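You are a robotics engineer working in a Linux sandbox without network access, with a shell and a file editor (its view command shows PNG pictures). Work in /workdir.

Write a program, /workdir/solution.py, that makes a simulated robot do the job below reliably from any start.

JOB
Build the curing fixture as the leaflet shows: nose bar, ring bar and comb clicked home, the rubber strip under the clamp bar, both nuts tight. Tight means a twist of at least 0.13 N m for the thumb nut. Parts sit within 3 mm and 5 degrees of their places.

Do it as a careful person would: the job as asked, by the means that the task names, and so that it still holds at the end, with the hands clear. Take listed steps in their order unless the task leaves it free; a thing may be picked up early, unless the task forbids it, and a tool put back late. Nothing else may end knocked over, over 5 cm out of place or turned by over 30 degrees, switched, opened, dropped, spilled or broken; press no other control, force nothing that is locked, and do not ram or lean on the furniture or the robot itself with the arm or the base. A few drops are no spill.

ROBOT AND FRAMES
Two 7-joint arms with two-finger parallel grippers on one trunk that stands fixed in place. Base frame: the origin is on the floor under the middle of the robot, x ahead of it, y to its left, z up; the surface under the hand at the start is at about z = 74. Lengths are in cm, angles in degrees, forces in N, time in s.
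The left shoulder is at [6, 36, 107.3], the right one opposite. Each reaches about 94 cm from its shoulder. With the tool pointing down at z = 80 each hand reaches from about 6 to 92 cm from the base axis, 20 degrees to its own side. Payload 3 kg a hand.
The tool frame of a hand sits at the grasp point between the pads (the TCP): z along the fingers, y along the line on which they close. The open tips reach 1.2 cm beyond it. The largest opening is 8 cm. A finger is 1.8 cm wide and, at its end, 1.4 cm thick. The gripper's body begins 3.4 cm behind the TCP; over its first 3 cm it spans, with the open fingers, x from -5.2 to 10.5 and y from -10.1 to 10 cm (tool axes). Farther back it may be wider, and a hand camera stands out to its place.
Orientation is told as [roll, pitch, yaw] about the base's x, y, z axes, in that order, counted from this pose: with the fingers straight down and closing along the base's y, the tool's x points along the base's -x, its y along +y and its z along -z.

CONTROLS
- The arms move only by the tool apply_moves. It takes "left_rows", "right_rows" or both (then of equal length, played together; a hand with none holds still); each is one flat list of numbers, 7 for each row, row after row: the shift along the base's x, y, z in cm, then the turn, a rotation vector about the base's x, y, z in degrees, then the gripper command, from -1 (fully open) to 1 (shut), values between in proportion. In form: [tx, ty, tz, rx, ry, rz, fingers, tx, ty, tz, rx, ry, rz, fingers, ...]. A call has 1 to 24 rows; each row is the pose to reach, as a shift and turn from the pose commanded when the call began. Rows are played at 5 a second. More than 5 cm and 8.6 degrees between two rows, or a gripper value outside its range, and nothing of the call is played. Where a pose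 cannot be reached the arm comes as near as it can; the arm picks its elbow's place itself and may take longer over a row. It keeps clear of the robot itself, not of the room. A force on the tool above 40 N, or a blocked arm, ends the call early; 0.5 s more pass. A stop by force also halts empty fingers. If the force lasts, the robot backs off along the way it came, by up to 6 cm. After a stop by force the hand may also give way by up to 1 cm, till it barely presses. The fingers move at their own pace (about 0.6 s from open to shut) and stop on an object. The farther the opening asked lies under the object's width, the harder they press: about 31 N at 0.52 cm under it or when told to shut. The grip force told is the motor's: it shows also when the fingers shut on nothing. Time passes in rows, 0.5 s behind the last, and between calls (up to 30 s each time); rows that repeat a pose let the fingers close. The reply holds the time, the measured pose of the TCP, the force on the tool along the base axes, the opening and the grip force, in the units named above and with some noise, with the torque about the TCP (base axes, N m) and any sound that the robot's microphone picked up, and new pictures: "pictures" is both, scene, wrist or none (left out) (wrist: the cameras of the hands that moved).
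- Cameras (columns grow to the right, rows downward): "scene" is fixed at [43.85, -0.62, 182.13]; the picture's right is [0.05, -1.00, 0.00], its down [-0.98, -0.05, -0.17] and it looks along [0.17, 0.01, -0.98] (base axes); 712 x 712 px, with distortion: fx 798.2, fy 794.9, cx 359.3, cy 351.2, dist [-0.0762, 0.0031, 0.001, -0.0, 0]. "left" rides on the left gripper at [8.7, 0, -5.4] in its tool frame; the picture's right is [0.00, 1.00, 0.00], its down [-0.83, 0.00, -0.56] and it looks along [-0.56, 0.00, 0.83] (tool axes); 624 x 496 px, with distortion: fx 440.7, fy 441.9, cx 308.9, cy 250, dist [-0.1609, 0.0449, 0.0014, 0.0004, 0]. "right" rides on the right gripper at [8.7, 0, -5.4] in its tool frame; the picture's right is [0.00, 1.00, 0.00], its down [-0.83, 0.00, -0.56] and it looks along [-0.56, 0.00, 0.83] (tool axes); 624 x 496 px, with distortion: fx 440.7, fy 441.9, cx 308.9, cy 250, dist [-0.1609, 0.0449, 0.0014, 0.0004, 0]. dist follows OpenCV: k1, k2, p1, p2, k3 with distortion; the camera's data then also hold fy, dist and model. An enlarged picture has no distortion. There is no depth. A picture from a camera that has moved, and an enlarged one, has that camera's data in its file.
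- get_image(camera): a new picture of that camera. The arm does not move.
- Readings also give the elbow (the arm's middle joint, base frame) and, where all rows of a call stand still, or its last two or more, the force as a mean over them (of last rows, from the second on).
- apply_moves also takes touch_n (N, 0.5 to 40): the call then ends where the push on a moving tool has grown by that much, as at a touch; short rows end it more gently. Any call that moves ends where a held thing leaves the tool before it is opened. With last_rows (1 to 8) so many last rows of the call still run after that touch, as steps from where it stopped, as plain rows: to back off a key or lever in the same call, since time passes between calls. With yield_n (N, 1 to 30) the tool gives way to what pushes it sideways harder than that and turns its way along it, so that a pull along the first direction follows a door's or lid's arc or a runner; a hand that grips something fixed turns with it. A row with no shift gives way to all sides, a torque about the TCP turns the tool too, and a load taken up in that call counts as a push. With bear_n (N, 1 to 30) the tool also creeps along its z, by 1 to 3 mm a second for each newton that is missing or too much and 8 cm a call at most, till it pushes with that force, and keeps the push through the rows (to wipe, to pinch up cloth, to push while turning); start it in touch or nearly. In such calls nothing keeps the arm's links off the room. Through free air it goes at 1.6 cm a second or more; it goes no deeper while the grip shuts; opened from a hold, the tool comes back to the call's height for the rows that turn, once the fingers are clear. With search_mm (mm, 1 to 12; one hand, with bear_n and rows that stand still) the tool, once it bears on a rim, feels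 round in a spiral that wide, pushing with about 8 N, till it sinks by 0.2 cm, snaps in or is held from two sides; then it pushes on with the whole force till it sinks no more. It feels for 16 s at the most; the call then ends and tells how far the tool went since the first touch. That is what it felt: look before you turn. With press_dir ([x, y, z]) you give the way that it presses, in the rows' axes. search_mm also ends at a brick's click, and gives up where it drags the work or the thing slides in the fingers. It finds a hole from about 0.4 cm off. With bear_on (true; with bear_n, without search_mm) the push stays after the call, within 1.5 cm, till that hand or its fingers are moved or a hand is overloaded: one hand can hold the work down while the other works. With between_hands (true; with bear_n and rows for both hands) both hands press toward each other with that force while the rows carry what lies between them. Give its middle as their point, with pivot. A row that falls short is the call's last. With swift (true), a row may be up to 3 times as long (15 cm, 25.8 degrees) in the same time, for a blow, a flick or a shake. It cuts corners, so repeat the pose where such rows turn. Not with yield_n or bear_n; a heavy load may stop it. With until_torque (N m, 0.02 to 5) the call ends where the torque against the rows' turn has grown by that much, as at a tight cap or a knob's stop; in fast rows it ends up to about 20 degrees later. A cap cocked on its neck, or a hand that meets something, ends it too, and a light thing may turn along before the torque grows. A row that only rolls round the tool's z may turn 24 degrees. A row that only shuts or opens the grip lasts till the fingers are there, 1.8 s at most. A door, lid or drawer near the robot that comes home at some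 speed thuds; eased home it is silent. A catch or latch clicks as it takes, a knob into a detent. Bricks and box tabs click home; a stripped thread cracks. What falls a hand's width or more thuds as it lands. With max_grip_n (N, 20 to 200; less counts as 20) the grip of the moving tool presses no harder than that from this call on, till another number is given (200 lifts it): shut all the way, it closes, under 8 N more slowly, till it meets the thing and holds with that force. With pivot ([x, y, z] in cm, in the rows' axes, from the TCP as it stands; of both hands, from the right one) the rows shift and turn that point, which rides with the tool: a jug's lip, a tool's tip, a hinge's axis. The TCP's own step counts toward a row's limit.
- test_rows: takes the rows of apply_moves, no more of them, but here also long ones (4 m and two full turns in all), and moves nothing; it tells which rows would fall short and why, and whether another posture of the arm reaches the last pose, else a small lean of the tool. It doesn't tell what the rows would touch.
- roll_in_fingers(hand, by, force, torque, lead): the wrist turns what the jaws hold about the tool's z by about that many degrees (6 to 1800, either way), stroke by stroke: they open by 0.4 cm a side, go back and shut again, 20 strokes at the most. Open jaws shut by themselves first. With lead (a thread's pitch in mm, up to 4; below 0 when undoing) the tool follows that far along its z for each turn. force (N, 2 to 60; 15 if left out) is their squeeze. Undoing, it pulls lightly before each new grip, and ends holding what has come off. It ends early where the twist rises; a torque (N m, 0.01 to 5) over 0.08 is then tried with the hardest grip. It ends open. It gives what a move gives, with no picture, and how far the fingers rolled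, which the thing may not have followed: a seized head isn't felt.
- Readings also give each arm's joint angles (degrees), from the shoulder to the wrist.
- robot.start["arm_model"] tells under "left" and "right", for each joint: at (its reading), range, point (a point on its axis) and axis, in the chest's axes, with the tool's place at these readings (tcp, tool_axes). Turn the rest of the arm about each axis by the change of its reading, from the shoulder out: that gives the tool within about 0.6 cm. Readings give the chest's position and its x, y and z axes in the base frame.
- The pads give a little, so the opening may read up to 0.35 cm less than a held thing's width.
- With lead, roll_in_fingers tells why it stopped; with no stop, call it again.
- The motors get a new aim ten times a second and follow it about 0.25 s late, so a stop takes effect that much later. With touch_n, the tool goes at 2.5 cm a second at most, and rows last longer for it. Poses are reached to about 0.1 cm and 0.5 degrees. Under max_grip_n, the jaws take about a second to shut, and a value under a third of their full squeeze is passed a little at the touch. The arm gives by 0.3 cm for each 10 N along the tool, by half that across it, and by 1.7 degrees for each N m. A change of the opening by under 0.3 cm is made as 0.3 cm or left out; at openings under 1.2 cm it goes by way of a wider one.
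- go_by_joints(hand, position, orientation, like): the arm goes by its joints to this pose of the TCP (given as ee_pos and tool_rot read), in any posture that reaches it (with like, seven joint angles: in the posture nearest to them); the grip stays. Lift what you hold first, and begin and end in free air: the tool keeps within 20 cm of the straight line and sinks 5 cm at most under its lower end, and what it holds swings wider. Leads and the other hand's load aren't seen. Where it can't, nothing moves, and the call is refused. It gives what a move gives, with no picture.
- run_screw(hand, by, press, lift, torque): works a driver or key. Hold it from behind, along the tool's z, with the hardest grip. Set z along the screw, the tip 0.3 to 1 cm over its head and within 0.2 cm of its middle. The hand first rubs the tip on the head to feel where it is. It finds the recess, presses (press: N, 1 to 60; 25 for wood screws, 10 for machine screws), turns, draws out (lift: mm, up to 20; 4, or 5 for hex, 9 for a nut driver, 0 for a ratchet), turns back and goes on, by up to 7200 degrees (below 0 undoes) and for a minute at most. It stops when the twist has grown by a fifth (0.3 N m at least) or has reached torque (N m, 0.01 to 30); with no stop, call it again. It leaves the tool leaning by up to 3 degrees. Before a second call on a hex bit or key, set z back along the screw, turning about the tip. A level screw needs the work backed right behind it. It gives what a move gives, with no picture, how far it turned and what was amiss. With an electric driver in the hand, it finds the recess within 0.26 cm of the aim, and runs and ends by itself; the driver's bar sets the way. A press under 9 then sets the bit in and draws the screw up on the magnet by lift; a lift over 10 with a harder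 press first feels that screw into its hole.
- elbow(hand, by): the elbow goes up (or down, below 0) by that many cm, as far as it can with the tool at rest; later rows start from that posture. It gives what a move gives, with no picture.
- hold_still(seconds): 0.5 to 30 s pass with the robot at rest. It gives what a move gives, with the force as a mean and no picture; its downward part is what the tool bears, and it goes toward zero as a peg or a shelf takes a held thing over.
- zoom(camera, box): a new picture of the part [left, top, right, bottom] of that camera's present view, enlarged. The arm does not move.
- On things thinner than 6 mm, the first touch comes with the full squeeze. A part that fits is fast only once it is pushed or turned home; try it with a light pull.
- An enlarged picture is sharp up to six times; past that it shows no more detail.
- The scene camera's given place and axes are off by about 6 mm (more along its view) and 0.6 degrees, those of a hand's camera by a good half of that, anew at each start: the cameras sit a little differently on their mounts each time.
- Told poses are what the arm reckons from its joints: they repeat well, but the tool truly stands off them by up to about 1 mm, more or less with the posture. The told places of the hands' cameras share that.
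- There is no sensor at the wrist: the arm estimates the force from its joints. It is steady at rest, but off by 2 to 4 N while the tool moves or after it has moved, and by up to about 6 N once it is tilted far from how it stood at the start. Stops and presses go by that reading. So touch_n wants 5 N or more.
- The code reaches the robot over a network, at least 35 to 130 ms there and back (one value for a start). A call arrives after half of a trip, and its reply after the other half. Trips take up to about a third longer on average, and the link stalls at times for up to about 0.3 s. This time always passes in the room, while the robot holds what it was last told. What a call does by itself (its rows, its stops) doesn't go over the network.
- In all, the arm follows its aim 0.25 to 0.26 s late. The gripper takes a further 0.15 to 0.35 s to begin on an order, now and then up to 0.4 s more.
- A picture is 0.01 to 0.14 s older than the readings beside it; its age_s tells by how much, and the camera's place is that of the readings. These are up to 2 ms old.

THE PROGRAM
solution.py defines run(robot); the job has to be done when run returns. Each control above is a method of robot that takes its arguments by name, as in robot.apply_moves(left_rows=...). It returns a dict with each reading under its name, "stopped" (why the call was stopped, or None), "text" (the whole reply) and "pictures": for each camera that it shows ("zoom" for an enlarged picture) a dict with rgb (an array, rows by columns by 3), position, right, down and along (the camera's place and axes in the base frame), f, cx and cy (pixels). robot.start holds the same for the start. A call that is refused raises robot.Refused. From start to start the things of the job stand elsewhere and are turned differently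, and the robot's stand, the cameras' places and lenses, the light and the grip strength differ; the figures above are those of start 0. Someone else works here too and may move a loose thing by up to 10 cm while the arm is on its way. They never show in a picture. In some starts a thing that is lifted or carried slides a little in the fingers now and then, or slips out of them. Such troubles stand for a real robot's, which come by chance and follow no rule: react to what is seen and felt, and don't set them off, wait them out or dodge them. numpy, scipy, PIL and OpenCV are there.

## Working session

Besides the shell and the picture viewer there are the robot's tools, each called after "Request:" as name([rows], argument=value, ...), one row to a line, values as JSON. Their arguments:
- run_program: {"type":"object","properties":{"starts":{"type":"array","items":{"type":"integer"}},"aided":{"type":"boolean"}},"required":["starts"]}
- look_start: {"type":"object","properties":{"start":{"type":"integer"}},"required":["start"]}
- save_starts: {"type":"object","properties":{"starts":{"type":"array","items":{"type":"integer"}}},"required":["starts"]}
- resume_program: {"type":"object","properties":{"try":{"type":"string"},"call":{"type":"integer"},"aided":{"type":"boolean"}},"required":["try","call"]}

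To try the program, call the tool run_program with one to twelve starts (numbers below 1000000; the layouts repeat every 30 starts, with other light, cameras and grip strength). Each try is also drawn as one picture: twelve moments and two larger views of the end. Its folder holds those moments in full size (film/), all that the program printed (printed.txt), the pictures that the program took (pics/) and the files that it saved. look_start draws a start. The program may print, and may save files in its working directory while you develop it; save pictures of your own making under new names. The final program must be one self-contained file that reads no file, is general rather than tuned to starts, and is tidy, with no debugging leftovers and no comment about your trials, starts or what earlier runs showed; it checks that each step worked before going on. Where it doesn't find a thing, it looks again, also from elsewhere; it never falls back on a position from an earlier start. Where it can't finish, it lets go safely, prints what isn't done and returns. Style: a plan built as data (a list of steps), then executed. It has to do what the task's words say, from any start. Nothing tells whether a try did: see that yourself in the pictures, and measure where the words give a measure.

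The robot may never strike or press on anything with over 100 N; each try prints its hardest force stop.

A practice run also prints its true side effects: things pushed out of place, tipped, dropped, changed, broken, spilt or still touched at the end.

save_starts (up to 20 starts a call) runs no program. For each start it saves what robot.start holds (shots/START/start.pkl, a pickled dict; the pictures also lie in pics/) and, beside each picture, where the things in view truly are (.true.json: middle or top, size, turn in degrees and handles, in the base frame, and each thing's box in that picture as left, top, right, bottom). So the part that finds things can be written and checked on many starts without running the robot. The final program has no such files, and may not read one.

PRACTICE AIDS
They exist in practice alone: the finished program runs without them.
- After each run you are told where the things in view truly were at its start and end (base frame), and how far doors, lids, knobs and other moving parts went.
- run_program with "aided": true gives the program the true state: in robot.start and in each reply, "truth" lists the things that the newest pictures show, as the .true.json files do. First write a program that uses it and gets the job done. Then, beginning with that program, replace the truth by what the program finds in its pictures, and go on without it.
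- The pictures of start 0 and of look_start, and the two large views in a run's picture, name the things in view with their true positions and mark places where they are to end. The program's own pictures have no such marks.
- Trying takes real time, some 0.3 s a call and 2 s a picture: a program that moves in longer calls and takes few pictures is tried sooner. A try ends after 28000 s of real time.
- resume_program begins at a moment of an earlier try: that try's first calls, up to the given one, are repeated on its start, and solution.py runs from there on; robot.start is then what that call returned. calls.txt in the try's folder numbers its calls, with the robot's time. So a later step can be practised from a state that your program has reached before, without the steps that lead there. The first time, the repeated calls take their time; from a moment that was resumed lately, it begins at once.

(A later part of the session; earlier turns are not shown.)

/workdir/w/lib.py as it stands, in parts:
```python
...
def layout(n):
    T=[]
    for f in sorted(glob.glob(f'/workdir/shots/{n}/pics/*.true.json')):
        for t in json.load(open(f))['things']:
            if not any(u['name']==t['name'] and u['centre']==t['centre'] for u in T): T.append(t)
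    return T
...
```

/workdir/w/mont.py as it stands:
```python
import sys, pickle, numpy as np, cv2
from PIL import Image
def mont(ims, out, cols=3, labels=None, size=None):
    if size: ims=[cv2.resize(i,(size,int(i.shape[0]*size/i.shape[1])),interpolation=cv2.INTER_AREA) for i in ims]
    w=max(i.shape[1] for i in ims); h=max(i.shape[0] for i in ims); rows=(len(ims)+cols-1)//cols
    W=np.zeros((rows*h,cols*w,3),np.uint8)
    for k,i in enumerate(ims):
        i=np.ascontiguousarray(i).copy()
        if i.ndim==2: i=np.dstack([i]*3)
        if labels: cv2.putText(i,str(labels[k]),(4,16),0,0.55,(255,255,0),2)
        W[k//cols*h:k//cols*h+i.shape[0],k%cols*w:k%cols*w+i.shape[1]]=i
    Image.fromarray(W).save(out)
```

```bash
cd /workdir && cat src/c_vision.py src/d_bench.py
```

```text
# ---------------------------------------------------------------- pictures and edge fitting


class View:
    """A picture with its camera; `mount` corrects the told place of the camera."""

    def __init__(self, picture, mount, fingers=()):
        self.fingers = list(fingers)    # solids that stand in the view
        self.rgb = np.asarray(picture["rgb"])
        self.told = shift(*picture["position"])
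        axes = np.array([picture["right"], picture["down"], picture["along"]], float).T
        self.told[:3, :3] = Rotation.from_matrix(axes).as_matrix()
        self.pose = self.told @ mount
        self.focal = np.array([picture["f"], picture.get("fy", picture["f"])], float)
        self.centre = np.array([picture["cx"], picture["cy"]], float)
        self.dist = np.array(picture.get("dist", np.zeros(5)), float)
        self.size = np.array(self.rgb.shape[1::-1])
        self._smooth = {}

    def pixels(self, local):
        """Pixels of points given in the camera's frame."""
        depth = np.maximum(local[..., 2], 1e-3)
        x, y = local[..., 0] / depth, local[..., 1] / depth
        if self.dist.any():
            k1, k2, p1, p2, k3 = self.dist
            r2 = np.minimum(x * x + y * y, 1.5)
            gain = 1 + r2 * (k1 + r2 * (k2 + r2 * k3))
            x, y = (x * gain + 2 * p1 * x * y + p2 * (r2 + 2 * x * x),
                    y * gain + p1 * (r2 + 2 * y * y) + 2 * p2 * x * y)
        return np.stack([x, y], -1) * self.focal + self.centre

    def project(self, points):
        return self.pixels(carry(inverse(self.pose), points))

    def inside(self, pixels, margin=0):
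        return np.all((pixels >= margin) & (pixels <= self.size - 1 - margin), axis=-1)

    def smooth(self, blur):
        """Log brightness and two colour ratios: a shadow changes little but the first."""
        blur = round(max(blur, 0.8) * 4) / 4
        if blur not in self._smooth:
            r, g, b = np.moveaxis(np.log(cv2.GaussianBlur(self.rgb.astype(np.float32), (0, 0), blur) + 30), -1, 0)
            self._smooth[blur] = np.dstack([(r + g + b) / 3, 2.5 * (r - g), 1.2 * (b - (r + g) / 2)])
        return self._smooth[blur]

    def tint(self):
        """Log of red and of blue over green."""
        r, g, b = np.moveaxis(np.log(cv2.GaussianBlur(self.rgb.astype(np.float32), (0, 0), 1.2) + 12), -1, 0)
        return np.dstack([r - g, b - g])


def sample(image, pixels):
    flat = pixels.reshape(-1, 2).astype(np.float32)
    count = len(flat)
    flat = np.vstack([flat, np.zeros((-count % 1024, 2), np.float32)]).reshape(-1, 1024, 2)
    values = cv2.remap(image, flat, None, cv2.INTER_LINEAR, borderMode=cv2.BORDER_REPLICATE)
    return values.reshape(-1, *image.shape[2:])[:count].reshape(*pixels.shape[:-1], *image.shape[2:])


def hidden(eye, points, solids):
    """Which points the solids, each (pose, half size), hide from the eye."""
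    result = np.zeros(len(points), bool)
    for pose, half in solids:
        back = inverse(pose)
        start = carry(back, eye)
        way = carry(back, points) - start
        way[np.abs(way) < 1e-9] = 1e-9
        a, b = (-half - start) / way, (half - start) / way
        near, far = np.minimum(a, b).max(1), np.maximum(a, b).min(1)
        result |= (near < far) & (near < 1) & (far > 0)
    return result


def visible_edges(view, shape, pose, blockers=()):
    """Edge points that the view should show, with their tangents, in the shape's frame."""
    eye = carry(inverse(pose), view.pose[:3, 3])
    points = shape.points + shape.radii[:, None] * unit(np.cross(shape.tangents, eye - shape.points))
    keep = view.inside(view.project(carry(pose, points)), 4) & (carry(inverse(view.pose) @ pose, points)[:, 2] > 1)
    keep &= np.abs(np.sum(unit(points - eye) * shape.tangents, 1)) < 0.96
    keep &= ~hidden(eye, points, shape.placed_solids(np.eye(4), -0.03))
    keep &= ~hidden(view.pose[:3, 3], carry(pose, points), view.fingers + list(blockers))
    return points[keep], shape.tangents[keep]


def edge_normals(view, local, local_tangents):
    pixels = view.pixels(local)
    along = unit(view.pixels(local + 0.01 * local_tangents) - pixels)
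    return pixels, np.stack([-along[..., 1], along[..., 0]], -1)


@dataclass
class Matches:
    """Edge points of a shape and the picture's edges that were found beside them."""
    view: View
    points: np.ndarray
    normals: np.ndarray
    targets: np.ndarray
    found: np.ndarray
    scale: np.ndarray       # pixels a cm

    def misses(self, pose, camera=None):
        """How far, in cm, each point lies from its edge."""
        local = carry(inverse(self.view.pose if camera is None else camera) @ pose, self.points)
        return (np.sum(self.view.pixels(local) * self.normals, 1) - self.targets) / self.scale


def match_edges(view, shape, pose, reach, blockers=()):
    """Looks across each visible edge point, up to `reach` cm, for the picture's edge."""
    points, tangents = visible_edges(view, shape, pose, blockers)
    if not len(points):
        return None
    to_camera = inverse(view.pose) @ pose
    local = carry(to_camera, points)
    pixels, normals = edge_normals(view, local, tangents @ to_camera[:3, :3].T)
    scale = view.focal[0] / local[:, 2]
    blur = max(1.0, 0.015 * np.median(scale))
    span = np.maximum(reach * scale, 2.0)
    steps = np.arange(-np.ceil(span.max()) - 2, np.ceil(span.max()) + 3)
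    along = normals[:, ::-1] * [1, -1]
    lines = pixels[:, None] + steps[:, None] * normals[:, None]
    profile = sum(sample(view.smooth(blur), lines + k * blur * along[:, None]) for k in (-2, -1, 0, 1, 2)) / 5
    slope = np.linalg.norm(profile[:, 2:] - profile[:, :-2], axis=2) * blur
    left, mid, right = slope[:, :-2], slope[:, 1:-1], slope[:, 2:]
    offset = steps[2:-2] + 0.5 * (left - right) / np.minimum(left - 2 * mid + right, -1e-9)
    peak = (mid >= left) & (mid > right) & (mid > 0.045) & (np.abs(steps[2:-2]) <= span[:, None])
    worth = np.where(peak, np.sqrt(mid) * np.exp(-np.minimum((offset / span[:, None]) ** 2, 9)), 0)
    best = worth.argmax(1)
    rows = np.arange(len(points))
    found = worth[rows, best] > 0
    targets = np.sum(pixels * normals, 1) + np.where(found, offset[rows, best], 0)
    return Matches(view, points, normals, targets, found, scale)


def adjust(match, misses, spread, start=None, reaches=(0.25, 0.15, 0.08, 0.05)):
    """Robust least squares over parameters whose prior spread is given (0 keeps one fixed).

    match(x, reach) gives a list of Matches; misses(x, matches) their misses in cm.
    """
    spread = np.asarray(spread, float)
    free = np.flatnonzero(spread)
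    x = np.zeros(len(spread)) if start is None else np.array(start, float)
    for reach in reaches:
        matches = match(x, reach)
        found = np.concatenate([m.found for m in matches] + [np.zeros(0, bool)])
        if found.sum() < 8:
            break
        for _ in range(4):
            miss = misses(x, matches)
            slopes = np.stack([(misses(x + 1e-3 * np.eye(len(x))[i], matches) - miss) / 1e-3 for i in free], 1)
            weight = found / (1 + (miss / (0.3 * reach)) ** 2) ** 2 / 0.04 ** 2
            normal = slopes.T @ (slopes * weight[:, None]) + np.diag(spread[free] ** -2.0)
            x[free] -= np.linalg.solve(normal, slopes.T @ (weight * miss) + x[free] / spread[free] ** 2)
    return x


def fit_pose(views, shape, pose, spread, blockers=(), reaches=(0.25, 0.15, 0.08, 0.05)):
    """Moves the shape, about its own axes, onto the edges in the views."""
    def match(x, reach):
        return [m for v in views if (m := match_edges(v, shape, pose @ nudge(x), reach, blockers))]

    def misses(x, matches):
        moved = pose @ nudge(x)
        return np.concatenate([m.misses(moved) for m in matches])

    return pose @ nudge(adjust(match, misses, spread, reaches=reaches))


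def support(views, shape, pose, blockers=(), within=0.045):
    """The share of the visible edge points that lie on an edge of the pictures."""
    hits = [m.found & (np.abs(m.misses(pose)) < np.maximum(within, 1 / m.scale))
            for v in views if (m := match_edges(v, shape, pose, within, blockers))]
    hits = np.concatenate(hits + [np.zeros(0, bool)])
    return hits.sum() / max(len(hits), 20)


def search_pose(view, shape, pose, nudges, grain, blockers=()):
    """Of the nudged poses, the one whose edges meet the most contrast within about `grain` cm."""
    points, tangents = visible_edges(view, shape, pose, blockers)
    if len(points) < 8:
        return pose
    every = max(1, len(points) // 160)
    points, tangents = points[::every], tangents[::every]
    to_camera = inverse(view.pose) @ pose
    blur = max(1.0, 0.6 * grain * view.focal[0] / np.median(carry(to_camera, points)[:, 2]))
    image = view.smooth(blur)
    nudges = np.asarray(nudges, float)
    scores = []
    for batch in np.array_split(nudges, 1 + len(nudges) // 1000):
        axes = to_camera[:3, :3] @ Rotation.from_rotvec(batch[:, 3:], degrees=True).as_matrix()
        local = points @ axes.transpose(0, 2, 1) + carry(to_camera, batch[:, :3])[:, None]
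        pixels, normals = edge_normals(view, local, tangents @ axes.transpose(0, 2, 1))
        step = np.linalg.norm(sample(image, pixels + blur * normals) - sample(image, pixels - blur * normals), axis=2)
        scores.append(np.mean(step / (step + 0.2) * view.inside(pixels), 1))
    return pose @ nudge(nudges[np.concatenate(scores).argmax()])


def grid(x=(0, 1), y=(0, 1), z=(0, 1), roll=(0, 1), pitch=(0, 1), yaw=(0, 1)):
    """All nudges within each (range, step)."""
    axes = [np.arange(-round(span / step), round(span / step) + 1) * step for span, step in (x, y, z, roll, pitch, yaw)]
    return np.array(list(itertools.product(*axes)))


# ---------------------------------------------------------------- the bench, as a map

CELL = 0.2
MAP_CORNER = np.array([22.0, -66.0])
MAP_SIZE = (420, 660)
GROUND = np.dstack([MAP_CORNER + CELL * np.moveaxis(np.indices(MAP_SIZE), 0, -1), np.full(MAP_SIZE, BENCH + 0.4)])
GREY_OVER_BENCH = np.array([0.18, 0.09])    # tint of a grey thing less that of the green top
LEAFLET_SLOPE, LEAFLET_HEIGHT = 2.75, 28.0  # it is a tent that leans away from the robot
CLUTTER_HEIGHT = 6.5                        # taken for all other things that are no part of the job


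def cells(points):
    """Row and column of the map under each point."""
    index = np.rint((np.asarray(points)[..., :2] - MAP_CORNER) / CELL).astype(int)
    return tuple(np.moveaxis(np.clip(index, 0, np.subtract(MAP_SIZE, 1)), -1, 0))


def disc(radius):
    size = 2 * round(radius / CELL) + 1
    return cv2.getStructuringElement(cv2.MORPH_ELLIPSE, (size, size))


def grown(mask, radius):
    return cv2.dilate(mask.astype(np.uint8), disc(radius)).astype(bool)


def thicker_than(mask, width):
    return cv2.morphologyEx(mask.astype(np.uint8), cv2.MORPH_OPEN, disc(width / 2)).astype(bool)


def footprint(pose, half):
    mask = np.zeros(MAP_SIZE, np.uint8)
    outline = cv2.convexHull(np.int32(np.c_[cells(corners(pose, half))[::-1]]))
    return cv2.fillConvexPoly(mask, outline, 1).astype(bool)


def patches(mask):
    labels, count = ndimage.label(mask)
    return (labels == k for k in range(1, count + 1))


def fit_flat(views, thing, spread=1.0, blockers=()):
    """The thing's pose, moved onto the edges in the views at its height and level."""
    yaw = 0 if thing.kind is NUT and thing.roll == 0 else 3
    return fit_pose(views, thing.shape, thing.pose, [spread, spread, 0, 0, 0, yaw], blockers)


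def fit_plate(view, plate, span):
    """The plate's pose in a view whose camera may be a centimetre off its told place."""
    shape, pose = plate.shape, plate.pose
    pose = search_pose(view, shape, pose, grid(x=(span, 0.3), y=(span, 0.3), z=(1.2, 0.6), yaw=(6, 3)), 0.3)
    pose = search_pose(view, shape, pose, grid(x=(0.6, 0.12), y=(0.6, 0.12), z=(0.75, 0.25), yaw=(2, 1)), 0.12)
    return fit_pose([view], shape, pose, [1, 1, 1, 0.5, 0.5, 3])


def guesses(view, points, tint, kinds, mounted):
    """The things whose size and tint would make this patch of the map."""
    middle, sides, angle = cv2.minAreaRect(points.astype(np.float32))
    angle += 90 * (sides[1] > sides[0])
    eye = view.pose[:3, 3]
    for kind, roll in ((kind, roll) for kind in kinds for roll in kind.rolls):
        thing = Thing(kind, np.eye(4), roll)
        scale = (eye[2] - thing.resting_height) / (eye[2] - GROUND[0, 0, 2])
        excess = np.sort(sides) * scale - np.sort(thing.size[:2])
        strength = np.clip(tint @ kind.tint / max(np.dot(kind.tint, kind.tint), 1e-6), 0.1, 1.6)
        off_colour = 0 if kind is PLATE else np.linalg.norm(tint - strength * np.array(kind.tint))
        if excess.min() < -0.8 or excess.max() > 1.0 + 0.6 * thing.size[2] or off_colour > 0.22:
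            continue
        x, y = eye[:2] + (middle - eye[:2]) * scale
        for extra in (0, 90, 180, 270) if kind is PLATE else (0, 90) if kind is NUT and roll else (0,):
            pose = shift(x, y, thing.resting_height) @ turn(z=angle + extra)
            yield Thing(kind, pose, roll, -off_colour / 2, mounted if kind is PLATE else [])


def identify(view, candidates):
    """The candidate that an enlarged view bears out best, if any is."""
    for thing in candidates:
        span = 1.2 if thing.kind is PLATE else 0.75
        pose = search_pose(view, thing.shape, thing.pose, grid(x=(span, 0.15), y=(span, 0.15), yaw=(4, 2)), 0.12)
        pose = fit_pose([view], thing.shape, pose, [1, 1, 0.5, 0.2, 0.2, 3])
        thing.score += support([view], thing.shape, pose)
        thing.pose = level(pose, thing.resting_height)
    return max((thing for thing in candidates if thing.score > 0.5), key=lambda thing: thing.score, default=None)


class Bench:
    """Where the top was seen bare, and which things of the job lie on it."""

    def __init__(self):
        self.seen = np.zeros(MAP_SIZE, bool)
        self.bare = np.zeros(MAP_SIZE, bool)
        self.own_tint = {}      # of the top, by camera
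        self.plate = None
        self.mounted = []       # (shape, pose) of what is built onto the plate
        self.parts = []         # the loose ones

    def study(self, view, camera, enlarge):
        """Takes in a wide view; enlarge(points) gives a closer picture of what is not known yet."""
        pixels = view.project(GROUND)
        seen = view.inside(pixels, 3)
        seen[seen] = ~hidden(view.pose[:3, 3], GROUND[seen], [(pose, half + 0.8) for pose, half in view.fingers])
        tint = sample(view.tint(), pixels)
        if camera not in self.own_tint:
            self.own_tint[camera] = np.median(tint[seen & (np.abs(GROUND[..., 0] - 54) < 18)], 0)
        tint -= self.own_tint[camera]
        covered = ndimage.binary_fill_holes(seen & (np.linalg.norm(tint, axis=2) > 0.09))
        self.seen |= seen
        self.bare |= seen & ~covered
        gone = seen & ~grown(covered, 0.8)
        self.parts = [part for part in self.parts if not gone[cells(part.pose[:3, 3])]]

        large = thicker_than(covered, 4.4)
        small = thicker_than(covered & ~grown(large, 0.2), 0.6)
        rim = grown(~seen, 0.4)
        for mask, kinds in ((large, KINDS[:1]), (small, KINDS[1:])):
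            for patch in patches(mask):
                if patch.sum() < 30 or (patch & rim).any():
                    continue
                colour = np.median(tint[patch], 0) - GREY_OVER_BENCH
                candidates = list(guesses(view, GROUND[patch][:, :2], colour, kinds, self.mounted))
                if candidates and not any(map(self.knows, candidates)):
                    thing = identify(enlarge(corners(candidates[0].pose, candidates[0].size / 2 + 2)), candidates)
                    if thing:
                        self.note(thing)

    def knows(self, thing):
        return any(known.kind is thing.kind and known.sure and apart(known.pose, thing.pose) < 1.2
                   and (thing.kind is NUT or abs(wrap(heading(known.pose) - heading(thing.pose), 180)) < 8)
                   for known in self.things())

    def note(self, thing):
        if thing.kind is PLATE:
            self.plate = thing
        else:
            self.parts = [part for part in self.parts if apart(part.pose, thing.pose) > 1.5] + [thing]
            for surplus in sorted(self.of_kind(thing.kind), key=lambda part: part.sure)[:-thing.kind.count]:
                self.parts.remove(surplus)
        self.bare |= footprint(thing.pose, thing.size / 2 + (2.5 if thing.kind is PLATE else 1.2))

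    def things(self):
        return self.parts + ([self.plate] if self.plate else [])

    def of_kind(self, kind):
        return [thing for thing in self.things() if thing.kind is kind]

    def heights(self, without=None):
        """How high things stand over each cell, with a margin round them."""
        other = thicker_than(self.seen & ~self.bare, 1.0) & (GROUND[..., 0] > 40)
        large = thicker_than(other, 14.0) & (GROUND[..., 0] > 60)
        large = ndimage.binary_propagation(large, mask=other & grown(large, 6.0))
        depth = CELL * np.cumsum(np.maximum.accumulate(large, axis=0), axis=0)
        height = np.where(depth > 0, np.minimum(LEAFLET_SLOPE * depth, LEAFLET_HEIGHT), CLUTTER_HEIGHT * other)
        height = BENCH + cv2.dilate(height.astype(np.float32), disc(1.4))
        for thing in self.things():
            for pose, half in thing.boxes() if thing is not without else ():
                mask = footprint(pose, half + [0.45, 0.45, 0])
                height[mask] = np.maximum(height[mask], corners(pose, half)[:, 2].max())
        return height

    def room(self, without=None):
        """How far each cell lies from everything but bare bench."""
        free = ndimage.binary_closing(self.bare, iterations=3) & (self.heights(without) < BENCH + 0.1)
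        return CELL * ndimage.distance_transform_edt(free)
```

```bash
cd /workdir && cat src/e_arms.py; cat w/lib.py
```

```text
# ---------------------------------------------------------------- the arms

HANDS = ("left", "right")
SIDE = {"left": 1, "right": -1}
TIPS = 1.2              # the finger tips reach this far beyond the TCP
HALF_FINGER = 0.9       # half a finger's width
CAMERA = shift(8.7, 0, -5.4) @ turn(y=-34.25) @ turn(z=90)
HAND_POINTS = np.vstack([box_points((-2.5, -10.2, -10.8), (2.5, 10.2, -3.4), 1.0),
                         box_points((-5.2, -3.0, -8.0), (-2.5, 3.0, -4.4), 1.0),
                         box_points((2.5, -2.8, -8.2), (11.0, 2.8, -4.8), 1.0),
                         box_points((-6.0, -6.0, -33.0), (6.0, 6.0, -11.0), 3.0)])


def other(hand):
    return "left" if hand == "right" else "right"


def shoulder(hand):
    return np.array([6.0, 36.0 * SIDE[hand], 107.3])


def bearing(hand, point):
    """Direction from the shoulder to the point, seen from above."""
    x, y = (np.asarray(point)[:2] - shoulder(hand)[:2])
    return np.degrees(np.arctan2(y, x))


def easy_yaw(hand, point):
    """The tool's yaw there with the last joint in the middle of its range."""
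    return bearing(hand, point) - 45 * SIDE[hand]


def swivel(hand, tool):
    """How far the last joint stands from the middle of its range."""
    _, _, z, w = Rotation.from_matrix((tool @ DOWN)[:3, :3]).as_quat()
    return wrap(np.degrees(2 * np.arctan2(z, w)) - easy_yaw(hand, tool[:3, 3]))


def stretch(hand, tool):
    """Distance from the shoulder to the wrist."""
    way = shoulder(hand) - carry(tool, (0, 0, -20.7))
    return np.linalg.norm(way - 8.8 * unit(way - (way @ tool[:3, 2]) * tool[:3, 2]))


def comfortable(hand, tool):
    return stretch(hand, tool) < 70.3 and abs(swivel(hand, tool)) < 140


def leaning(lean):
    """The tool leaning toward its camera's side by this angle, with the tips' lowest edge at height 0."""
    return shift(z=HALF_FINGER * abs(np.sin(np.radians(lean)))) @ turn(y=-lean) @ DOWN @ shift(z=-TIPS)


def viewpoint(point, yaw, pitch, distance):
    """The tool's pose with its camera aimed at the point."""
    camera = turn(z=yaw) @ turn(y=pitch) @ DOWN @ CAMERA
    camera[:3, 3] = np.array(point) - distance * camera[:3, 2]
    return camera @ inverse(CAMERA)


def between(a, b, step, angle):
    """Poses from a (left out) to b, no farther apart than `step` cm and `angle` degrees."""
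    distance, swing = difference(a, b)
    count = max(1, int(np.ceil(max(distance / step, swing / angle))))
    vector = rotation_vector(inverse(a) @ b)
    return [shift(*(b - a)[:3, 3] * k / count) @ a @ turn(*vector * k / count) for k in range(1, count + 1)]


def sweep(hand, a, b):
    """Poses from a to b that turn the way round that the wrist can go."""
    yaws = [easy_yaw(hand, pose[:3, 3]) + swivel(hand, pose) for pose in (a, b)]
    tilts = [turn(z=-yaw) @ shift(*-pose[:3, 3]) @ pose for yaw, pose in zip(yaws, (a, b))]
    tilt = rotation_vector(inverse(tilts[0]) @ tilts[1])
    count = int(max(difference(a, b)[0] / 3.2, np.hypot(yaws[1] - yaws[0], np.linalg.norm(tilt)) / 6.5)) + 1
    return [shift(*(a + t * (b - a))[:3, 3]) @ turn(z=yaws[0] + t * (yaws[1] - yaws[0])) @ tilts[0] @ turn(*t * tilt)
            for t in np.linspace(0, 1, count + 1)]


def finger_solids(tool, opening):
    solids = []
    for s in (-1, 1):
        solids.append((tool @ shift(0, s * (opening / 2 + 0.68), 0.25), np.array([0.95, 0.7, 0.95])))
        solids.append((tool @ shift(0, s * (opening / 2 + 1.4), -2.0), np.array([1.15, 1.15, 1.4])))
    return solids


def outline(opening, load=None):
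    """Points all over a hand and its load, in the tool's frame."""
    solids = finger_solids(np.eye(4), opening) + ([(load.pose, load.size / 2)] if load else [])
    return np.vstack([HAND_POINTS] + [carry(pose, box_points(-half, half, 0.7)) for pose, half in solids])


def headroom(heights, points, tool):
    """How far the tool could sink before one of its points meets something."""
    placed = carry(tool, points)
    return np.min(placed[:, 2] - heights[cells(placed)])


class Arms:
    """The robot's controls, in terms of poses."""

    def __init__(self, robot):
        self.robot = robot
        self.reading = robot.start
        self.aim = {hand: self.pose(hand) for hand in HANDS}
        self.asked = dict.fromkeys(HANDS, 8.0)          # opening of the fingers
        self.mount = dict.fromkeys(HANDS, np.eye(4))    # correction of the told camera place
        self.load = dict.fromkeys(HANDS)                # a Thing, with its pose in the tool's frame
        self.clicks = 0

    def pose(self, hand):
        pose = shift(*self.reading[f"{hand}_ee_pos"])
        pose[:3, :3] = Rotation.from_euler("xyz", self.reading[f"{hand}_tool_rot"], degrees=True).as_matrix()
        return pose @ DOWN

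    def opening(self, hand):
        return self.reading[f"{hand}_width"]

    def push(self, hand):
        """The upward force on the tool."""
        return self.reading[f"{hand}_force"][2]

    def call(self, control, **arguments):
        reply = getattr(self.robot, control)(**arguments)
        if "left_ee_pos" in reply:
            self.reading = reply
        self.clicks += any(word in str(reply.get("heard")) for word in ("snap", "click"))
        return reply

    def rows(self, hand, poses):
        start = self.aim[hand]
        fingers = np.clip(1 - self.asked[hand] / 4, -1, 1)
        return {f"{hand}_rows": [float(v) for pose in poses
                                 for v in (*(pose - start)[:3, 3], *rotation_vector(pose @ inverse(start)), fingers)]}

    def reaches(self, hand, poses):
        picks = np.unique(np.linspace(0, len(poses) - 1, 24).round().astype(int))
        return "fall short" not in self.call("test_rows", **self.rows(hand, [poses[k] for k in picks]))["text"]

    def play(self, hand, poses, **options):
        """One call; afterwards the aim is where the arm was sent, or where it stopped."""
        reply = self.call("apply_moves", **self.rows(hand, poses), **options)
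        distance, angle = difference(poses[-1], self.pose(hand))
        astray = reply["stopped"] or "bear_n" in options or distance > 0.25 or angle > 1.0
        self.aim[hand] = self.pose(hand) if astray else poses[-1]
        if self.load[hand] and self.opening(hand) < 0.4:
            raise Trouble(f"the {self.load[hand].kind.name} slipped out of the {hand} hand")
        if reply["stopped"] and not options:
            raise Trouble(f"the {hand} arm was stopped: {reply['stopped']}")
        return reply

    def move(self, hand, *targets, step=3.5, **options):
        """Straight from target to target; tells whether one of the options ended it early."""
        poses = [self.aim[hand]]
        for target in targets:
            poses += between(poses[-1], target, step, 7.0)
        return any(self.play(hand, poses[k:k + 24], **options)["stopped"] for k in range(1, len(poses), 24))

    def rise(self, hand, height):
        self.move(hand, shift(z=height) @ self.aim[hand], step=2.0)

    def settle(self, hand, target):
        """Goes to the target and takes out what the arm's friction leaves over."""
        self.move(hand, target, step=1.0)
        for _ in range(2):
            distance, angle = difference(self.pose(hand), target)
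            if distance < 0.05 and angle < 0.35:
                return
            self.aim[hand] = self.pose(hand)
            self.move(hand, target)
        if difference(self.pose(hand), target)[0] > 0.3:
            raise Trouble(f"the {hand} hand does not get to its place")

    def descend(self, hand, target):
        """Goes down to a target where nothing should be in the way."""
        if self.move(hand, target, step=0.5, touch_n=9):
            raise Trouble(f"the {hand} hand met something on its way down")

    def set_fingers(self, hand, opening):
        self.asked[hand] = opening
        self.play(hand, [self.aim[hand]] * 3)

    def grip(self, hand, width):
        self.set_fingers(hand, 0)
        if not -0.4 < self.opening(hand) - width < 0.2:
            raise Trouble(f"the {hand} hand shut to {self.opening(hand)} cm on a part of {width:.1f} cm")

    def release(self, hand, play):
        """Opens by this much; gives what was held, with its pose in the base frame."""
        thing, self.load[hand] = self.load[hand], None
        thing.pose = self.pose(hand) @ thing.pose
        self.set_fingers(hand, self.opening(hand) + play)
        return thing

    def load_solids(self, hand):
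        load = self.load[hand]
        return [(self.pose(hand) @ load.pose, load.size / 2 + 0.08)] if load else []

    def look(self, hand, points=None):
        """A picture from the hand's camera, enlarged round the points if there are any."""
        if points is None:
            picture = self.call("get_image", camera=hand)["pictures"][hand]
        else:
            whole = View(self.robot.start["pictures"][hand], self.mount[hand])
            whole.pose = self.pose(hand) @ CAMERA @ self.mount[hand]
            pixels = np.clip(whole.project(points), 0, whole.size)
            middle = (pixels.min(0) + pixels.max(0)) / 2
            half = np.maximum(np.ptp(pixels, axis=0) / 2, 55)
            box = np.clip([middle - half, middle + half], 0, whole.size).ravel()
            picture = self.call("zoom", camera=hand, box=[int(v) for v in box])["pictures"]["zoom"]
        return View(picture, self.mount[hand], finger_solids(self.pose(hand), self.opening(hand)))


import sys,pickle,json,glob,os,time; sys.path.insert(0,'/workdir/w')
_src=''.join(open(f).read() for f in sorted(glob.glob('/workdir/src/*.py')))
exec(compile(_src,'src','exec'))
np.set_printoptions(precision=2,suppress=True,linewidth=170)
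from mont import mont
KN={'fixture plate':PLATE,'rubber strip':STRIP,'clamp bar':CLAMP_BAR,'slotted nose bar':NOSE_BAR,'brass ring bar':RING_BAR,'cord comb':COMB,'thumb nut':NUT}
def layout(n):
    T=[]
    for f in sorted(glob.glob(f'/workdir/shots/{n}/pics/*.true.json')):
        for t in json.load(open(f))['things']:
            if not any(u['name']==t['name'] and u['centre']==t['centre'] for u in T): T.append(t)
    return T
def load_pic(f):
    d=json.load(open(f[:-4]+'.json')); d['rgb']=cv2.imread(f)[...,::-1].copy(); return d
```

```bash
cd /workdir && cat w/exp_common.py w/exp3.py w/exp7.py w/dbg.py w/show.py
```

```text
def viewpoint(point, yaw, pitch, dist):
    cam = turn(z=yaw) @ turn(y=pitch) @ DOWN @ CAMERA
    cam[:3, 3] = np.array(point) - dist * cam[:3, 2]
    return cam @ inverse(CAMERA)
def corners(kind, pose, margin):
    return carry(pose, np.array(list(itertools.product((-1,1),repeat=3))) * (np.array(kind.size)/2+margin))
def calibrate(A, h, P, yaws):
    V=[]; PP=[]
    for yaw,pitch,side in yaws:
        A.move(h, viewpoint(P[:3,3], yaw, pitch, 23)@shift(y=side))
        v=A.look(h, corners(PLATE,P,1.5))
        q=search_pose(v,PLATE.shape,P,grid(x=(1.6,.2),y=(1.6,.2),z=(1.2,.4),yaw=(2,2)),.2)
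        q=fit_pose([v],PLATE.shape,q,[1,1,1,.5,.5,3],reaches=(.4,.25,.15,.08,.05))
        print('cal view',six(inverse(P)@q),support([v],PLATE.shape,q)); V.append(v); PP.append(inverse(v.told)@q)
    from scipy.optimize import least_squares
    def res(x): return np.concatenate([six(inverse(P@nudge([x[0],x[1],0,0,0,x[2]]))@v.told@nudge(x[3:])@q)*[1,1,.5,.1,.1,.3] for v,q in zip(V,PP)]+[x[3:]*.03])
    s=least_squares(res,np.zeros(9)); print('calib',s.x,np.abs(s.fun).max())
    def pl(x): return P@nudge([x[0],x[1],0,0,0,x[2]])
    def match(x,reach):
        for v in V: v.pose=v.told@nudge(x[3:9])
        return [match_edges(v,PLATE.shape,pl(x),reach) for v in V]
    def misses(x,ms): return np.concatenate([m.misses(pl(x),m.view.told@nudge(x[3:9])) for m in ms])
    x=adjust(match,misses,[5,5,5,.6,.6,.6,.4,.4,.4],start=s.x,reaches=(.15,.08,.05)); match(x,.05); print('joint',x,[round(support([v],PLATE.shape,pl(x))[0],2) for v in V])
    A.mount[h]=nudge(x[3:]); return pl(x)
def press(A,h,G,start,force=25):
    A.settle(h,shift(z=start)@G); print('goal',six(G@DOWN),brief(A.reading,h))
    r=A.move(h,shift(z=-1.2)@G,step=.2,touch_n=force); print('pressed',round(A.pose(h)[2,3]-G[2,3],2),brief(r,h))
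def after(A,h,kind,P,seat,G,built):
    A.move(h,shift(z=7)@G)
    v=A.look(h); bl=[s for k,p in built for s in k.shape.placed_solids(P@p,.03)]; q=fit_pose([v],PLATE.shape,P,[1,1,.05,.1,.1,3],bl); print('plate',six(inverse(P)@q))
    n=fit_pose([v],kind.shape,q@seat,[.02,.02,.5,.2,1,.1]); print(kind.name,six(inverse(q@seat)@n),support([v],kind.shape,n))
    save('after',v,[(PLATE.shape,q,bl),(kind.shape,n,())]); return q
def truth_pose(t, z):
    p=shift(t['centre'][0],t['centre'][1],z)@turn(z=t['yaw'])
    return p@turn(x=90) if t['tilt']==90 else p
def pick(A,h,kind,pose,yaw,width,tip=0.25):
    G=shift(pose[0,3],pose[1,3],BENCH+TIPS+tip)@turn(z=yaw)@DOWN
    A.asked[h]=8
    cur=A.aim[h]; A.move(h,shift(z=max(0,84-cur[2,3]))@cur,shift(z=8.5)@G)
    v=A.look(h); bl=finger_solids(A.pose(h),8)
    flat=shift(*pose[:3,3]); lie=inverse(flat)@pose
    q=fit_pose([v],kind.shape,pose,[1,1,.02,.05,.05,3] if abs(pose[2,2])>.5 else [1,.02,1,.05,3,.05],bl)
    print('part',kind.name,six(inverse(pose)@q),support([v],kind.shape,q,bl)); save('part',v,[(kind.shape,q,bl)])
    G=shift(q[0,3],q[1,3],BENCH+TIPS+tip)@turn(z=yaw+(wrap(heading(q)-yaw,180) if kind is not NUT else 0))@DOWN
    A.asked[h]=width+1.4
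    A.move(h,shift(z=2)@G); A.settle(h,G)
    r=A.set_fingers(h,0); print(brief(r,h))
    H=inverse(A.pose(h))@q; print('held exp',six(H))
    H=held(A,h,kind,H,'onbench')[0]
    A.move(h,shift(z=7.5)@G)
    return H
def held(A,h,kind,H,tag):
    v=A.look(h); T=A.pose(h); bl=finger_solids(T,A.opening(h))
    q=fit_pose([v],kind.shape,T@H,[.3,.1,.3,.5,2,1] if kind is not NUT else [.3,.3,.3,2,2,0],bl)
    print('held',tag,six(inverse(T@H)@q),support([v],kind.shape,q,bl)); save('held',v,[(kind.shape,q,bl)])
    return inverse(T)@q,v
def hover(A,h,kind,H,P,seat,yaw,gap,built=()):
    if abs(wrap(heading(P@seat@inverse(H)@DOWN)-yaw))>90: seat=seat@turn(z=180)
    def tool(P,H):
        t=P@seat@inverse(H)
        q=shift(*t[:3,3])@turn(z=heading(t@DOWN))@DOWN
        return shift(*((P@seat)[:3,3]-(q@H)[:3,3]))@q
    G=tool(P,H); A.move(h,shift(z=83-G[2,3])@G,shift(z=gap)@G)
    H,v=held(A,h,kind,H,'hover'); T=A.pose(h)
    bl=finger_solids(T,A.opening(h))+kind.shape.placed_solids(T@H,.05)+[s for k,p in built for s in k.shape.placed_solids(P@p,.03)]
    q=fit_pose([v],PLATE.shape,P,[1,1,.05,.1,.1,3],bl); print('plate',six(inverse(P)@q),support([v],PLATE.shape,q,bl))
    save('hover',v,[(PLATE.shape,q,bl),(kind.shape,T@H,finger_solids(T,A.opening(h)))])
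    return tool(q,H),q,H
def resume(robot,asked):
    st=dict(robot.hold_still(seconds=.5)); st['pictures']={h:robot.get_image(camera=h)['pictures'][h] for h in HANDS}
    class R:
        start=st
        def __getattr__(s,k): return getattr(robot,k)
    A=Arms(R()); A.mount={k:np.array(v) for k,v in M_.items()}; A.asked.update(asked); return A
def run(robot):
    A=resume(robot,{'right':0}); H=H_; h='right'; g='left'
    P=shift(P_[0,3],P_[1,3],76.7)@turn(z=heading(P_)); built=[(NOSE_BAR,shift(0,4.8,.65)),(RING_BAR,shift(0,1.6,.65))]
    A.move(h,shift(47,-20,92)@turn(z=90)@DOWN); C=A.pose(h)@H; mid=C[:3,3]
    B=shift(*(mid+[0,3.9,0]))@turn(x=-90)@turn(z=-90)@DOWN
    B0=B@turn(z=-90)
    for end in (90,-90,-150):
        poses=[A.aim[g]]
        for t in (B0@shift(z=-8),B0,B0@turn(z=end)): poses+=between(poses[-1],t,15,30)
        print(end,robot.test_rows(left_rows=A.rows(g,poses[1:]))['text'])
    A.asked[g]=3
    r=A.move(g,B0@shift(z=-8)); print(r['text'])
    v=A.look(g); bl=finger_solids(A.pose(h),1.8)+finger_solids(A.pose(g),3); q=fit_pose([v],COMB.shape,C,[.2,.2,.2,.2,.2,.2],bl); print('seen by B',six(inverse(C)@q)); save('B',v,[(COMB.shape,q,bl)])
    A.move(g,B0@shift(z=-2.5)); A.settle(g,B0); print(brief(A.reading,g))
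    r=A.set_fingers(g,0); print(brief(r,g)); print(brief(r,h))
    HB=inverse(A.pose(g))@C
    r=A.set_fingers(h,4); print(brief(r,h))
    end=min((90,-90),key=lambda e:-(B0@turn(z=e)@HB)[2,2]); print('end',end)
    r=A.move(g,B0@turn(z=end)); print(r['text'])
    C=A.pose(g)@HB
    v=A.look(h); bl=finger_solids(A.pose(h),4)+finger_solids(A.pose(g),1.1); q=fit_pose([v],COMB.shape,C,[.2,.2,.2,1,1,1],bl); print('seen by A',six(inverse(C)@q)); save('A',v,[(COMB.shape,q,bl)])
    G=shift(*(q[:3,3]+[0,0,TIPS-.05]))@turn(z=90)@DOWN
    A.settle(h,G); r=A.set_fingers(h,0); print(brief(r,h)); H=inverse(A.pose(h))@q
    r=A.set_fingers(g,3); print(brief(r,g)); A.move(g,A.aim[g]@shift(z=-10)); A.move(g,shift(45,42,100)@DOWN)
    H,_=held(A,h,COMB,H,'regrasped'); print(six(H@DOWN))
    seat=shift(0,-1.4,.9)
    G,P,H=hover(A,h,COMB,H,P,seat,10,1.3,built); A.settle(h,shift(z=1.0)@G)
    r=A.move(h,G,step=.15,touch_n=6); print('touch',round(A.pose(h)[2,3]-G[2,3],2),brief(r,h))
    print(brief(A.set_fingers(h,1.5),h)); P=after(A,h,COMB,P,seat,G,built); P=shift(P[0,3],P[1,3],76.7)@turn(z=heading(P))
    A.set_fingers(h,0)
    for k,s,top in ((COMB,seat,1.8),(RING_BAR,shift(0,1.6,.45),.9),(NOSE_BAR,shift(0,4.8,.45),.9)):
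        G=P@shift(0,s[1,3],top+TIPS)@turn(z=180)@DOWN
        A.move(h,shift(z=1.5)@G,shift(z=.5)@G)
        if k is NOSE_BAR:
            r=A.play(h,[A.aim[h]]*10,bear_n=28); print(k.name,round(A.pose(h)[2,3]-G[2,3],2),brief(r,h))
        else:
            for j in range(10):
                r=A.play(h,[shift(z=.3-.15*j)@G]); A.aim[h]=shift(z=.3-.15*j)@G; print(k.name,round(.3-.15*j,2),round(A.pose(h)[2,3]-G[2,3],2),r[h+'_force'],r.get('heard'),r['stopped'])
                if r['stopped'] or r[h+'_force'][2]>28: break
        A.move(h,shift(z=1.5)@G); P=after(A,h,k,P,s,G,built); P=shift(P[0,3],P[1,3],76.7)@turn(z=heading(P))
    print('STATE',P.tolist())
def run(robot):
    A=resume(robot,{'right':2.8,'left':2.9}); h='left'; g='right'
    P=shift(50.3,-3.5,76.7)@turn(z=-170.0); built=[(NOSE_BAR,shift(0,4.8,.52)),(RING_BAR,shift(0,1.6,.52)),(COMB,shift(0,-1.4,.9)),(STRIP,shift(0,-4.7,.4)),(CLAMP_BAR,shift(0,-4.7,1.2))]
    N=A.pose(g)[:3,3].copy()
    A.move(g,shift(z=7)@A.aim[g])
    tip=carry(P,(-4,4.8,.97)); d=tip-N; hd=np.degrees(np.arctan2(d[1],d[0]))
    HP=shift(*tip)@turn(z=hd+180)@turn(y=-30)@DOWN@shift(z=-TIPS)
    A.asked[g]=0
    A.move(g,shift(z=8)@HP,shift(z=1.2)@HP); print(brief(A.reading,g))
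    G=shift(N[0],N[1],78.3+.45+TIPS)@turn(z=hd+15)@DOWN
    r=A.move(h,shift(y=12,z=10)@G,shift(z=4)@G); print(brief(r,h))
    v=A.look(h); n=fit_pose([v],NUT.shape,shift(N[0],N[1],79.0),[.3,.3,.03,.1,.1,0],finger_solids(A.pose(h),2.9)); print('nut',six(n)); save('nut',v,[(NUT.shape,n,())])
    G=shift(n[0,3],n[1,3],G[2,3])@turn(z=hd+15)@DOWN
    r=A.move(g,shift(z=.3)@HP); r=A.play(g,[A.aim[g]]*6,bear_n=12,bear_on=True,press_dir=[0,0,-1]); print(brief(r,g))
    A.settle(h,G); print(brief(A.reading,h))
    def tq(n=6):
        rs=[robot.hold_still(seconds=.5) for _ in range(n)]; z=[r[h+'_wrist_torque'][2] for r in rs]; return round(np.mean(z),3),round(np.std(z),3)
    tot=0
    for stroke in range(5):
        print('free',tq()); print(brief(A.set_fingers(h,0),h),tq())
        for a in (1,2,4,7,10,15,20,25,30):
            r=A.play(h,[G@turn(z=a)]); A.aim[h]=G@turn(z=a); print(tot+a,r[h+'_tool_rot'],tq(4),r.get('heard'),r['stopped'])
        tot+=30
        A.set_fingers(h,2.8); print('open',tq(),brief(A.reading,g)); A.look(h); A.move(h,G)
    robot.get_image(camera='scene')
import pickle
np.set_printoptions(precision=3, suppress=True, linewidth=170)
def overlay(v,items,blockers=(),scale=1.5,within=0.045):
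    im=cv2.resize(v.rgb,None,fx=scale,fy=scale,interpolation=cv2.INTER_CUBIC)
    for s,pose,bl in items:
        m=match_edges(v,s,pose,within,bl)
        if m:
            u=v.project(carry(pose,m.points)); ok=m.found&(np.abs(m.misses(pose))<np.maximum(within,1/m.scale))
            for a,o in zip(u,ok): cv2.circle(im,tuple(int(round(((k+.5)*scale-.5)*16)) for k in a),18,(0,255,255) if o else (255,0,0),-1,cv2.LINE_AA,4)
    return im
_n=[0]
def save(tag,v,items):
    _n[0]+=1; cv2.imwrite(f'o{_n[0]:03d}_{tag}.jpg',overlay(v,items)[...,::-1])
def six(p): return np.r_[p[:3,3],rotation_vector(p)]
def brief(r,h):
    keep=[l for l in r['text'].split('\n') if not l.startswith((other(h),'chest','time',h+'_elbow',h+'_joint',h+' joints'))]
    return f"t={r.get('time')} "+' | '.join(keep).replace(h+'_','')
import sys,glob; sys.path.insert(0,'w')
from mont import *
fs=[f for a in sys.argv[3:] for f in sorted(glob.glob(a))]
mont([np.array(Image.open(f).convert('RGB')) for f in fs],'w/a.png',int(sys.argv[1]),[f.split('/')[-1][:-4] for f in fs],size=int(sys.argv[2]))
```

```bash
cd /workdir && ls runs runs/015 runs/003 | head -80; cat w/lay.py; ls start0/pics; python3 - <<'E'
import sys; sys.path.insert(0,'w')
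from lib import *
for t in layout(0): print(t)
E
```

```text
runs:
003_start1
004_start1
005_start2
006_start1
007_start1
008_start1
009_start1
010_start1
011_start1
012_start1
013_start1
014_start1
015_start1
import json,glob,os
exec(open('src/a_geom.py').read()); exec(open('src/b_shapes.py').read())
def layout(n):
    T=[]
    for f in sorted(glob.glob(f'shots/{n}/pics/*.true.json')):
        for t in json.load(open(f))['things']:
            if not any(u['name']==t['name'] and u['centre']==t['centre'] for u in T): T.append(t)
    return T
KN={'fixture plate':PLATE,'rubber strip':STRIP,'clamp bar':CLAMP_BAR,'slotted nose bar':NOSE_BAR,'brass ring bar':RING_BAR,'cord comb':COMB,'thumb nut':NUT}
if __name__=='__main__':
    ims=[]; S=3
    def px(c): return np.int32(np.c_[(55-c[:,1])*S,(105-c[:,0])*S])
    for n in range(30):
        T=layout(n); cnt=0; im=np.full((80*S,110*S,3),255,np.uint8)
        for t in T:
            p=shift(*t['centre'])@turn(z=t['yaw']); s=np.array(t['size'])/2
            if t['name']=='cord comb': s[1]=.9
            c=carry(p,[(-s[0],-s[1],0),(s[0],-s[1],0),(s[0],s[1],0),(-s[0],s[1],0)])
            cv2.fillPoly(im,[px(c)],{'fixture plate':(40,40,130),'rubber strip':(0,140,255),'clamp bar':(255,0,0),'slotted nose bar':(128,128,128),'brass ring bar':(0,200,200),'cord comb':(200,200,0),'thumb nut':(0,0,0)}.get(t['name'],(220,200,255))); cnt+=t['name'] in KN
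            if t['name']=='fixture plate': cv2.polylines(im,[px(carry(p,[(0,0,0),(0,6,0)]))],0,(255,255,255))
        th=np.linspace(-1.5,1.5,60)
        for sy in(36,-36):
            for r in (70,78): cv2.polylines(im,[px(np.c_[6+r*np.cos(th),sy+r*np.sin(th)])],0,(0,200,0) if r==70 else (0,0,255))
        cv2.putText(im,f'{n} ({cnt})',(4,230),0,.6,(0,0,0),1); im[0]=0; im[:,0]=0; ims.append(im)
    cv2.imwrite('w/a.png',np.vstack([np.hstack(ims[i*6:i*6+6]) for i in range(5)]))
000_left.json
000_left.png
000_right.json
000_right.png
000_scene.json
000_scene.png
{'name': 'fixture plate', 'centre': [59.3, -13.7, 76.6], 'size': [11.0, 12.4, 5.2], 'yaw': 55.0, 'tilt': 0, 'foot_top_z': [74.0, 79.1]}
{'name': 'rubber strip', 'centre': [64.2, 25.1, 74.4], 'size': [10.4, 1.6, 0.8], 'yaw': 156.0, 'tilt': 0, 'foot_top_z': [74.0, 74.8], 'box': [222, 99, 278, 206]}
{'name': 'clamp bar', 'centre': [79.9, 23.3, 74.4], 'size': [10.4, 1.6, 0.8], 'yaw': 138.0, 'tilt': 0, 'foot_top_z': [74.0, 74.8], 'box': [210, 256, 279, 320]}
{'name': 'slotted nose bar', 'centre': [86.0, -29.1, 74.4], 'size': [9.3, 2.0, 0.9], 'yaw': 24.0, 'tilt': 0, 'foot_top_z': [74.0, 74.9]}
{'name': 'brass ring bar', 'centre': [57.2, 10.6, 74.4], 'size': [8.0, 1.2, 0.9], 'yaw': 30.0, 'tilt': 0, 'foot_top_z': [74.0, 74.9], 'box': [38, 36, 120, 130]}
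{'name': 'cord comb', 'centre': [68.6, 7.0, 74.5], 'size': [8.6, 1.1, 1.8], 'yaw': -160.0, 'tilt': 90, 'foot_top_z': [74.0, 75.1], 'box': [40, 157, 109, 239]}
{'name': 'thumb nut', 'centre': [77.1, -1.9, 74.7], 'size': [1.9, 1.9, 1.4], 'yaw': 120.0, 'tilt': 0, 'foot_top_z': [74.0, 75.4], 'box': [14, 261, 33, 279]}
{'name': 'thumb nut', 'centre': [68.2, -0.2, 74.7], 'size': [1.9, 1.9, 1.4], 'yaw': 86.0, 'tilt': 0, 'foot_top_z': [74.0, 75.4], 'box': [-2, 189, 21, 210]}
{'name': 'blue connector', 'centre': [74.0, 43.0, 77.2], 'size': [0.9, 0.7, 4.9], 'yaw': -90.0, 'tilt': 0, 'foot_top_z': [74.8, 79.7], 'box': [425, 247, 443, 278]}
{'name': 'beige connector', 'centre': [74.0, 46.2, 77.2], 'size': [0.9, 0.7, 4.9], 'yaw': -90.0, 'tilt': 0, 'foot_top_z': [74.8, 79.7], 'box': [456, 247, 475, 278]}
{'name': 'blue connector', 'centre': [74.0, 49.4, 77.2], 'size': [0.9, 0.7, 4.9], 'yaw': -90.0, 'tilt': 0, 'foot_top_z': [74.8, 79.7], 'box': [486, 248, 507, 278]}
{'name': 'teal connector', 'centre': [74.0, 52.6, 77.2], 'size': [0.9, 0.7, 4.9], 'yaw': -90.0, 'tilt': 0, 'foot_top_z': [74.8, 79.7], 'box': [514, 248, 538, 278]}
{'name': 'connector rack', 'centre': [74.0, 51.0, 74.8], 'size': [19.6, 5.0, 1.6], 'yaw': -90.0, 'tilt': 0, 'foot_top_z': [74.0, 75.6], 'box': [408, 222, 594, 267]}
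{'name': 'beige connector', 'centre': [74.0, 55.8, 77.2], 'size': [0.9, 0.7, 4.9], 'yaw': -90.0, 'tilt': 0, 'foot_top_z': [74.8, 79.7], 'box': [543, 248, 568, 278]}
{'name': 'teal connector', 'centre': [74.0, 59.0, 77.2], 'size': [0.9, 0.7, 4.9], 'yaw': -90.0, 'tilt': 0, 'foot_top_z': [74.8, 79.7], 'box': [570, 248, 597, 278]}ls: cannot access 'runs/015': No such file or directory
ls: cannot access 'runs/003': No such file or directory
```

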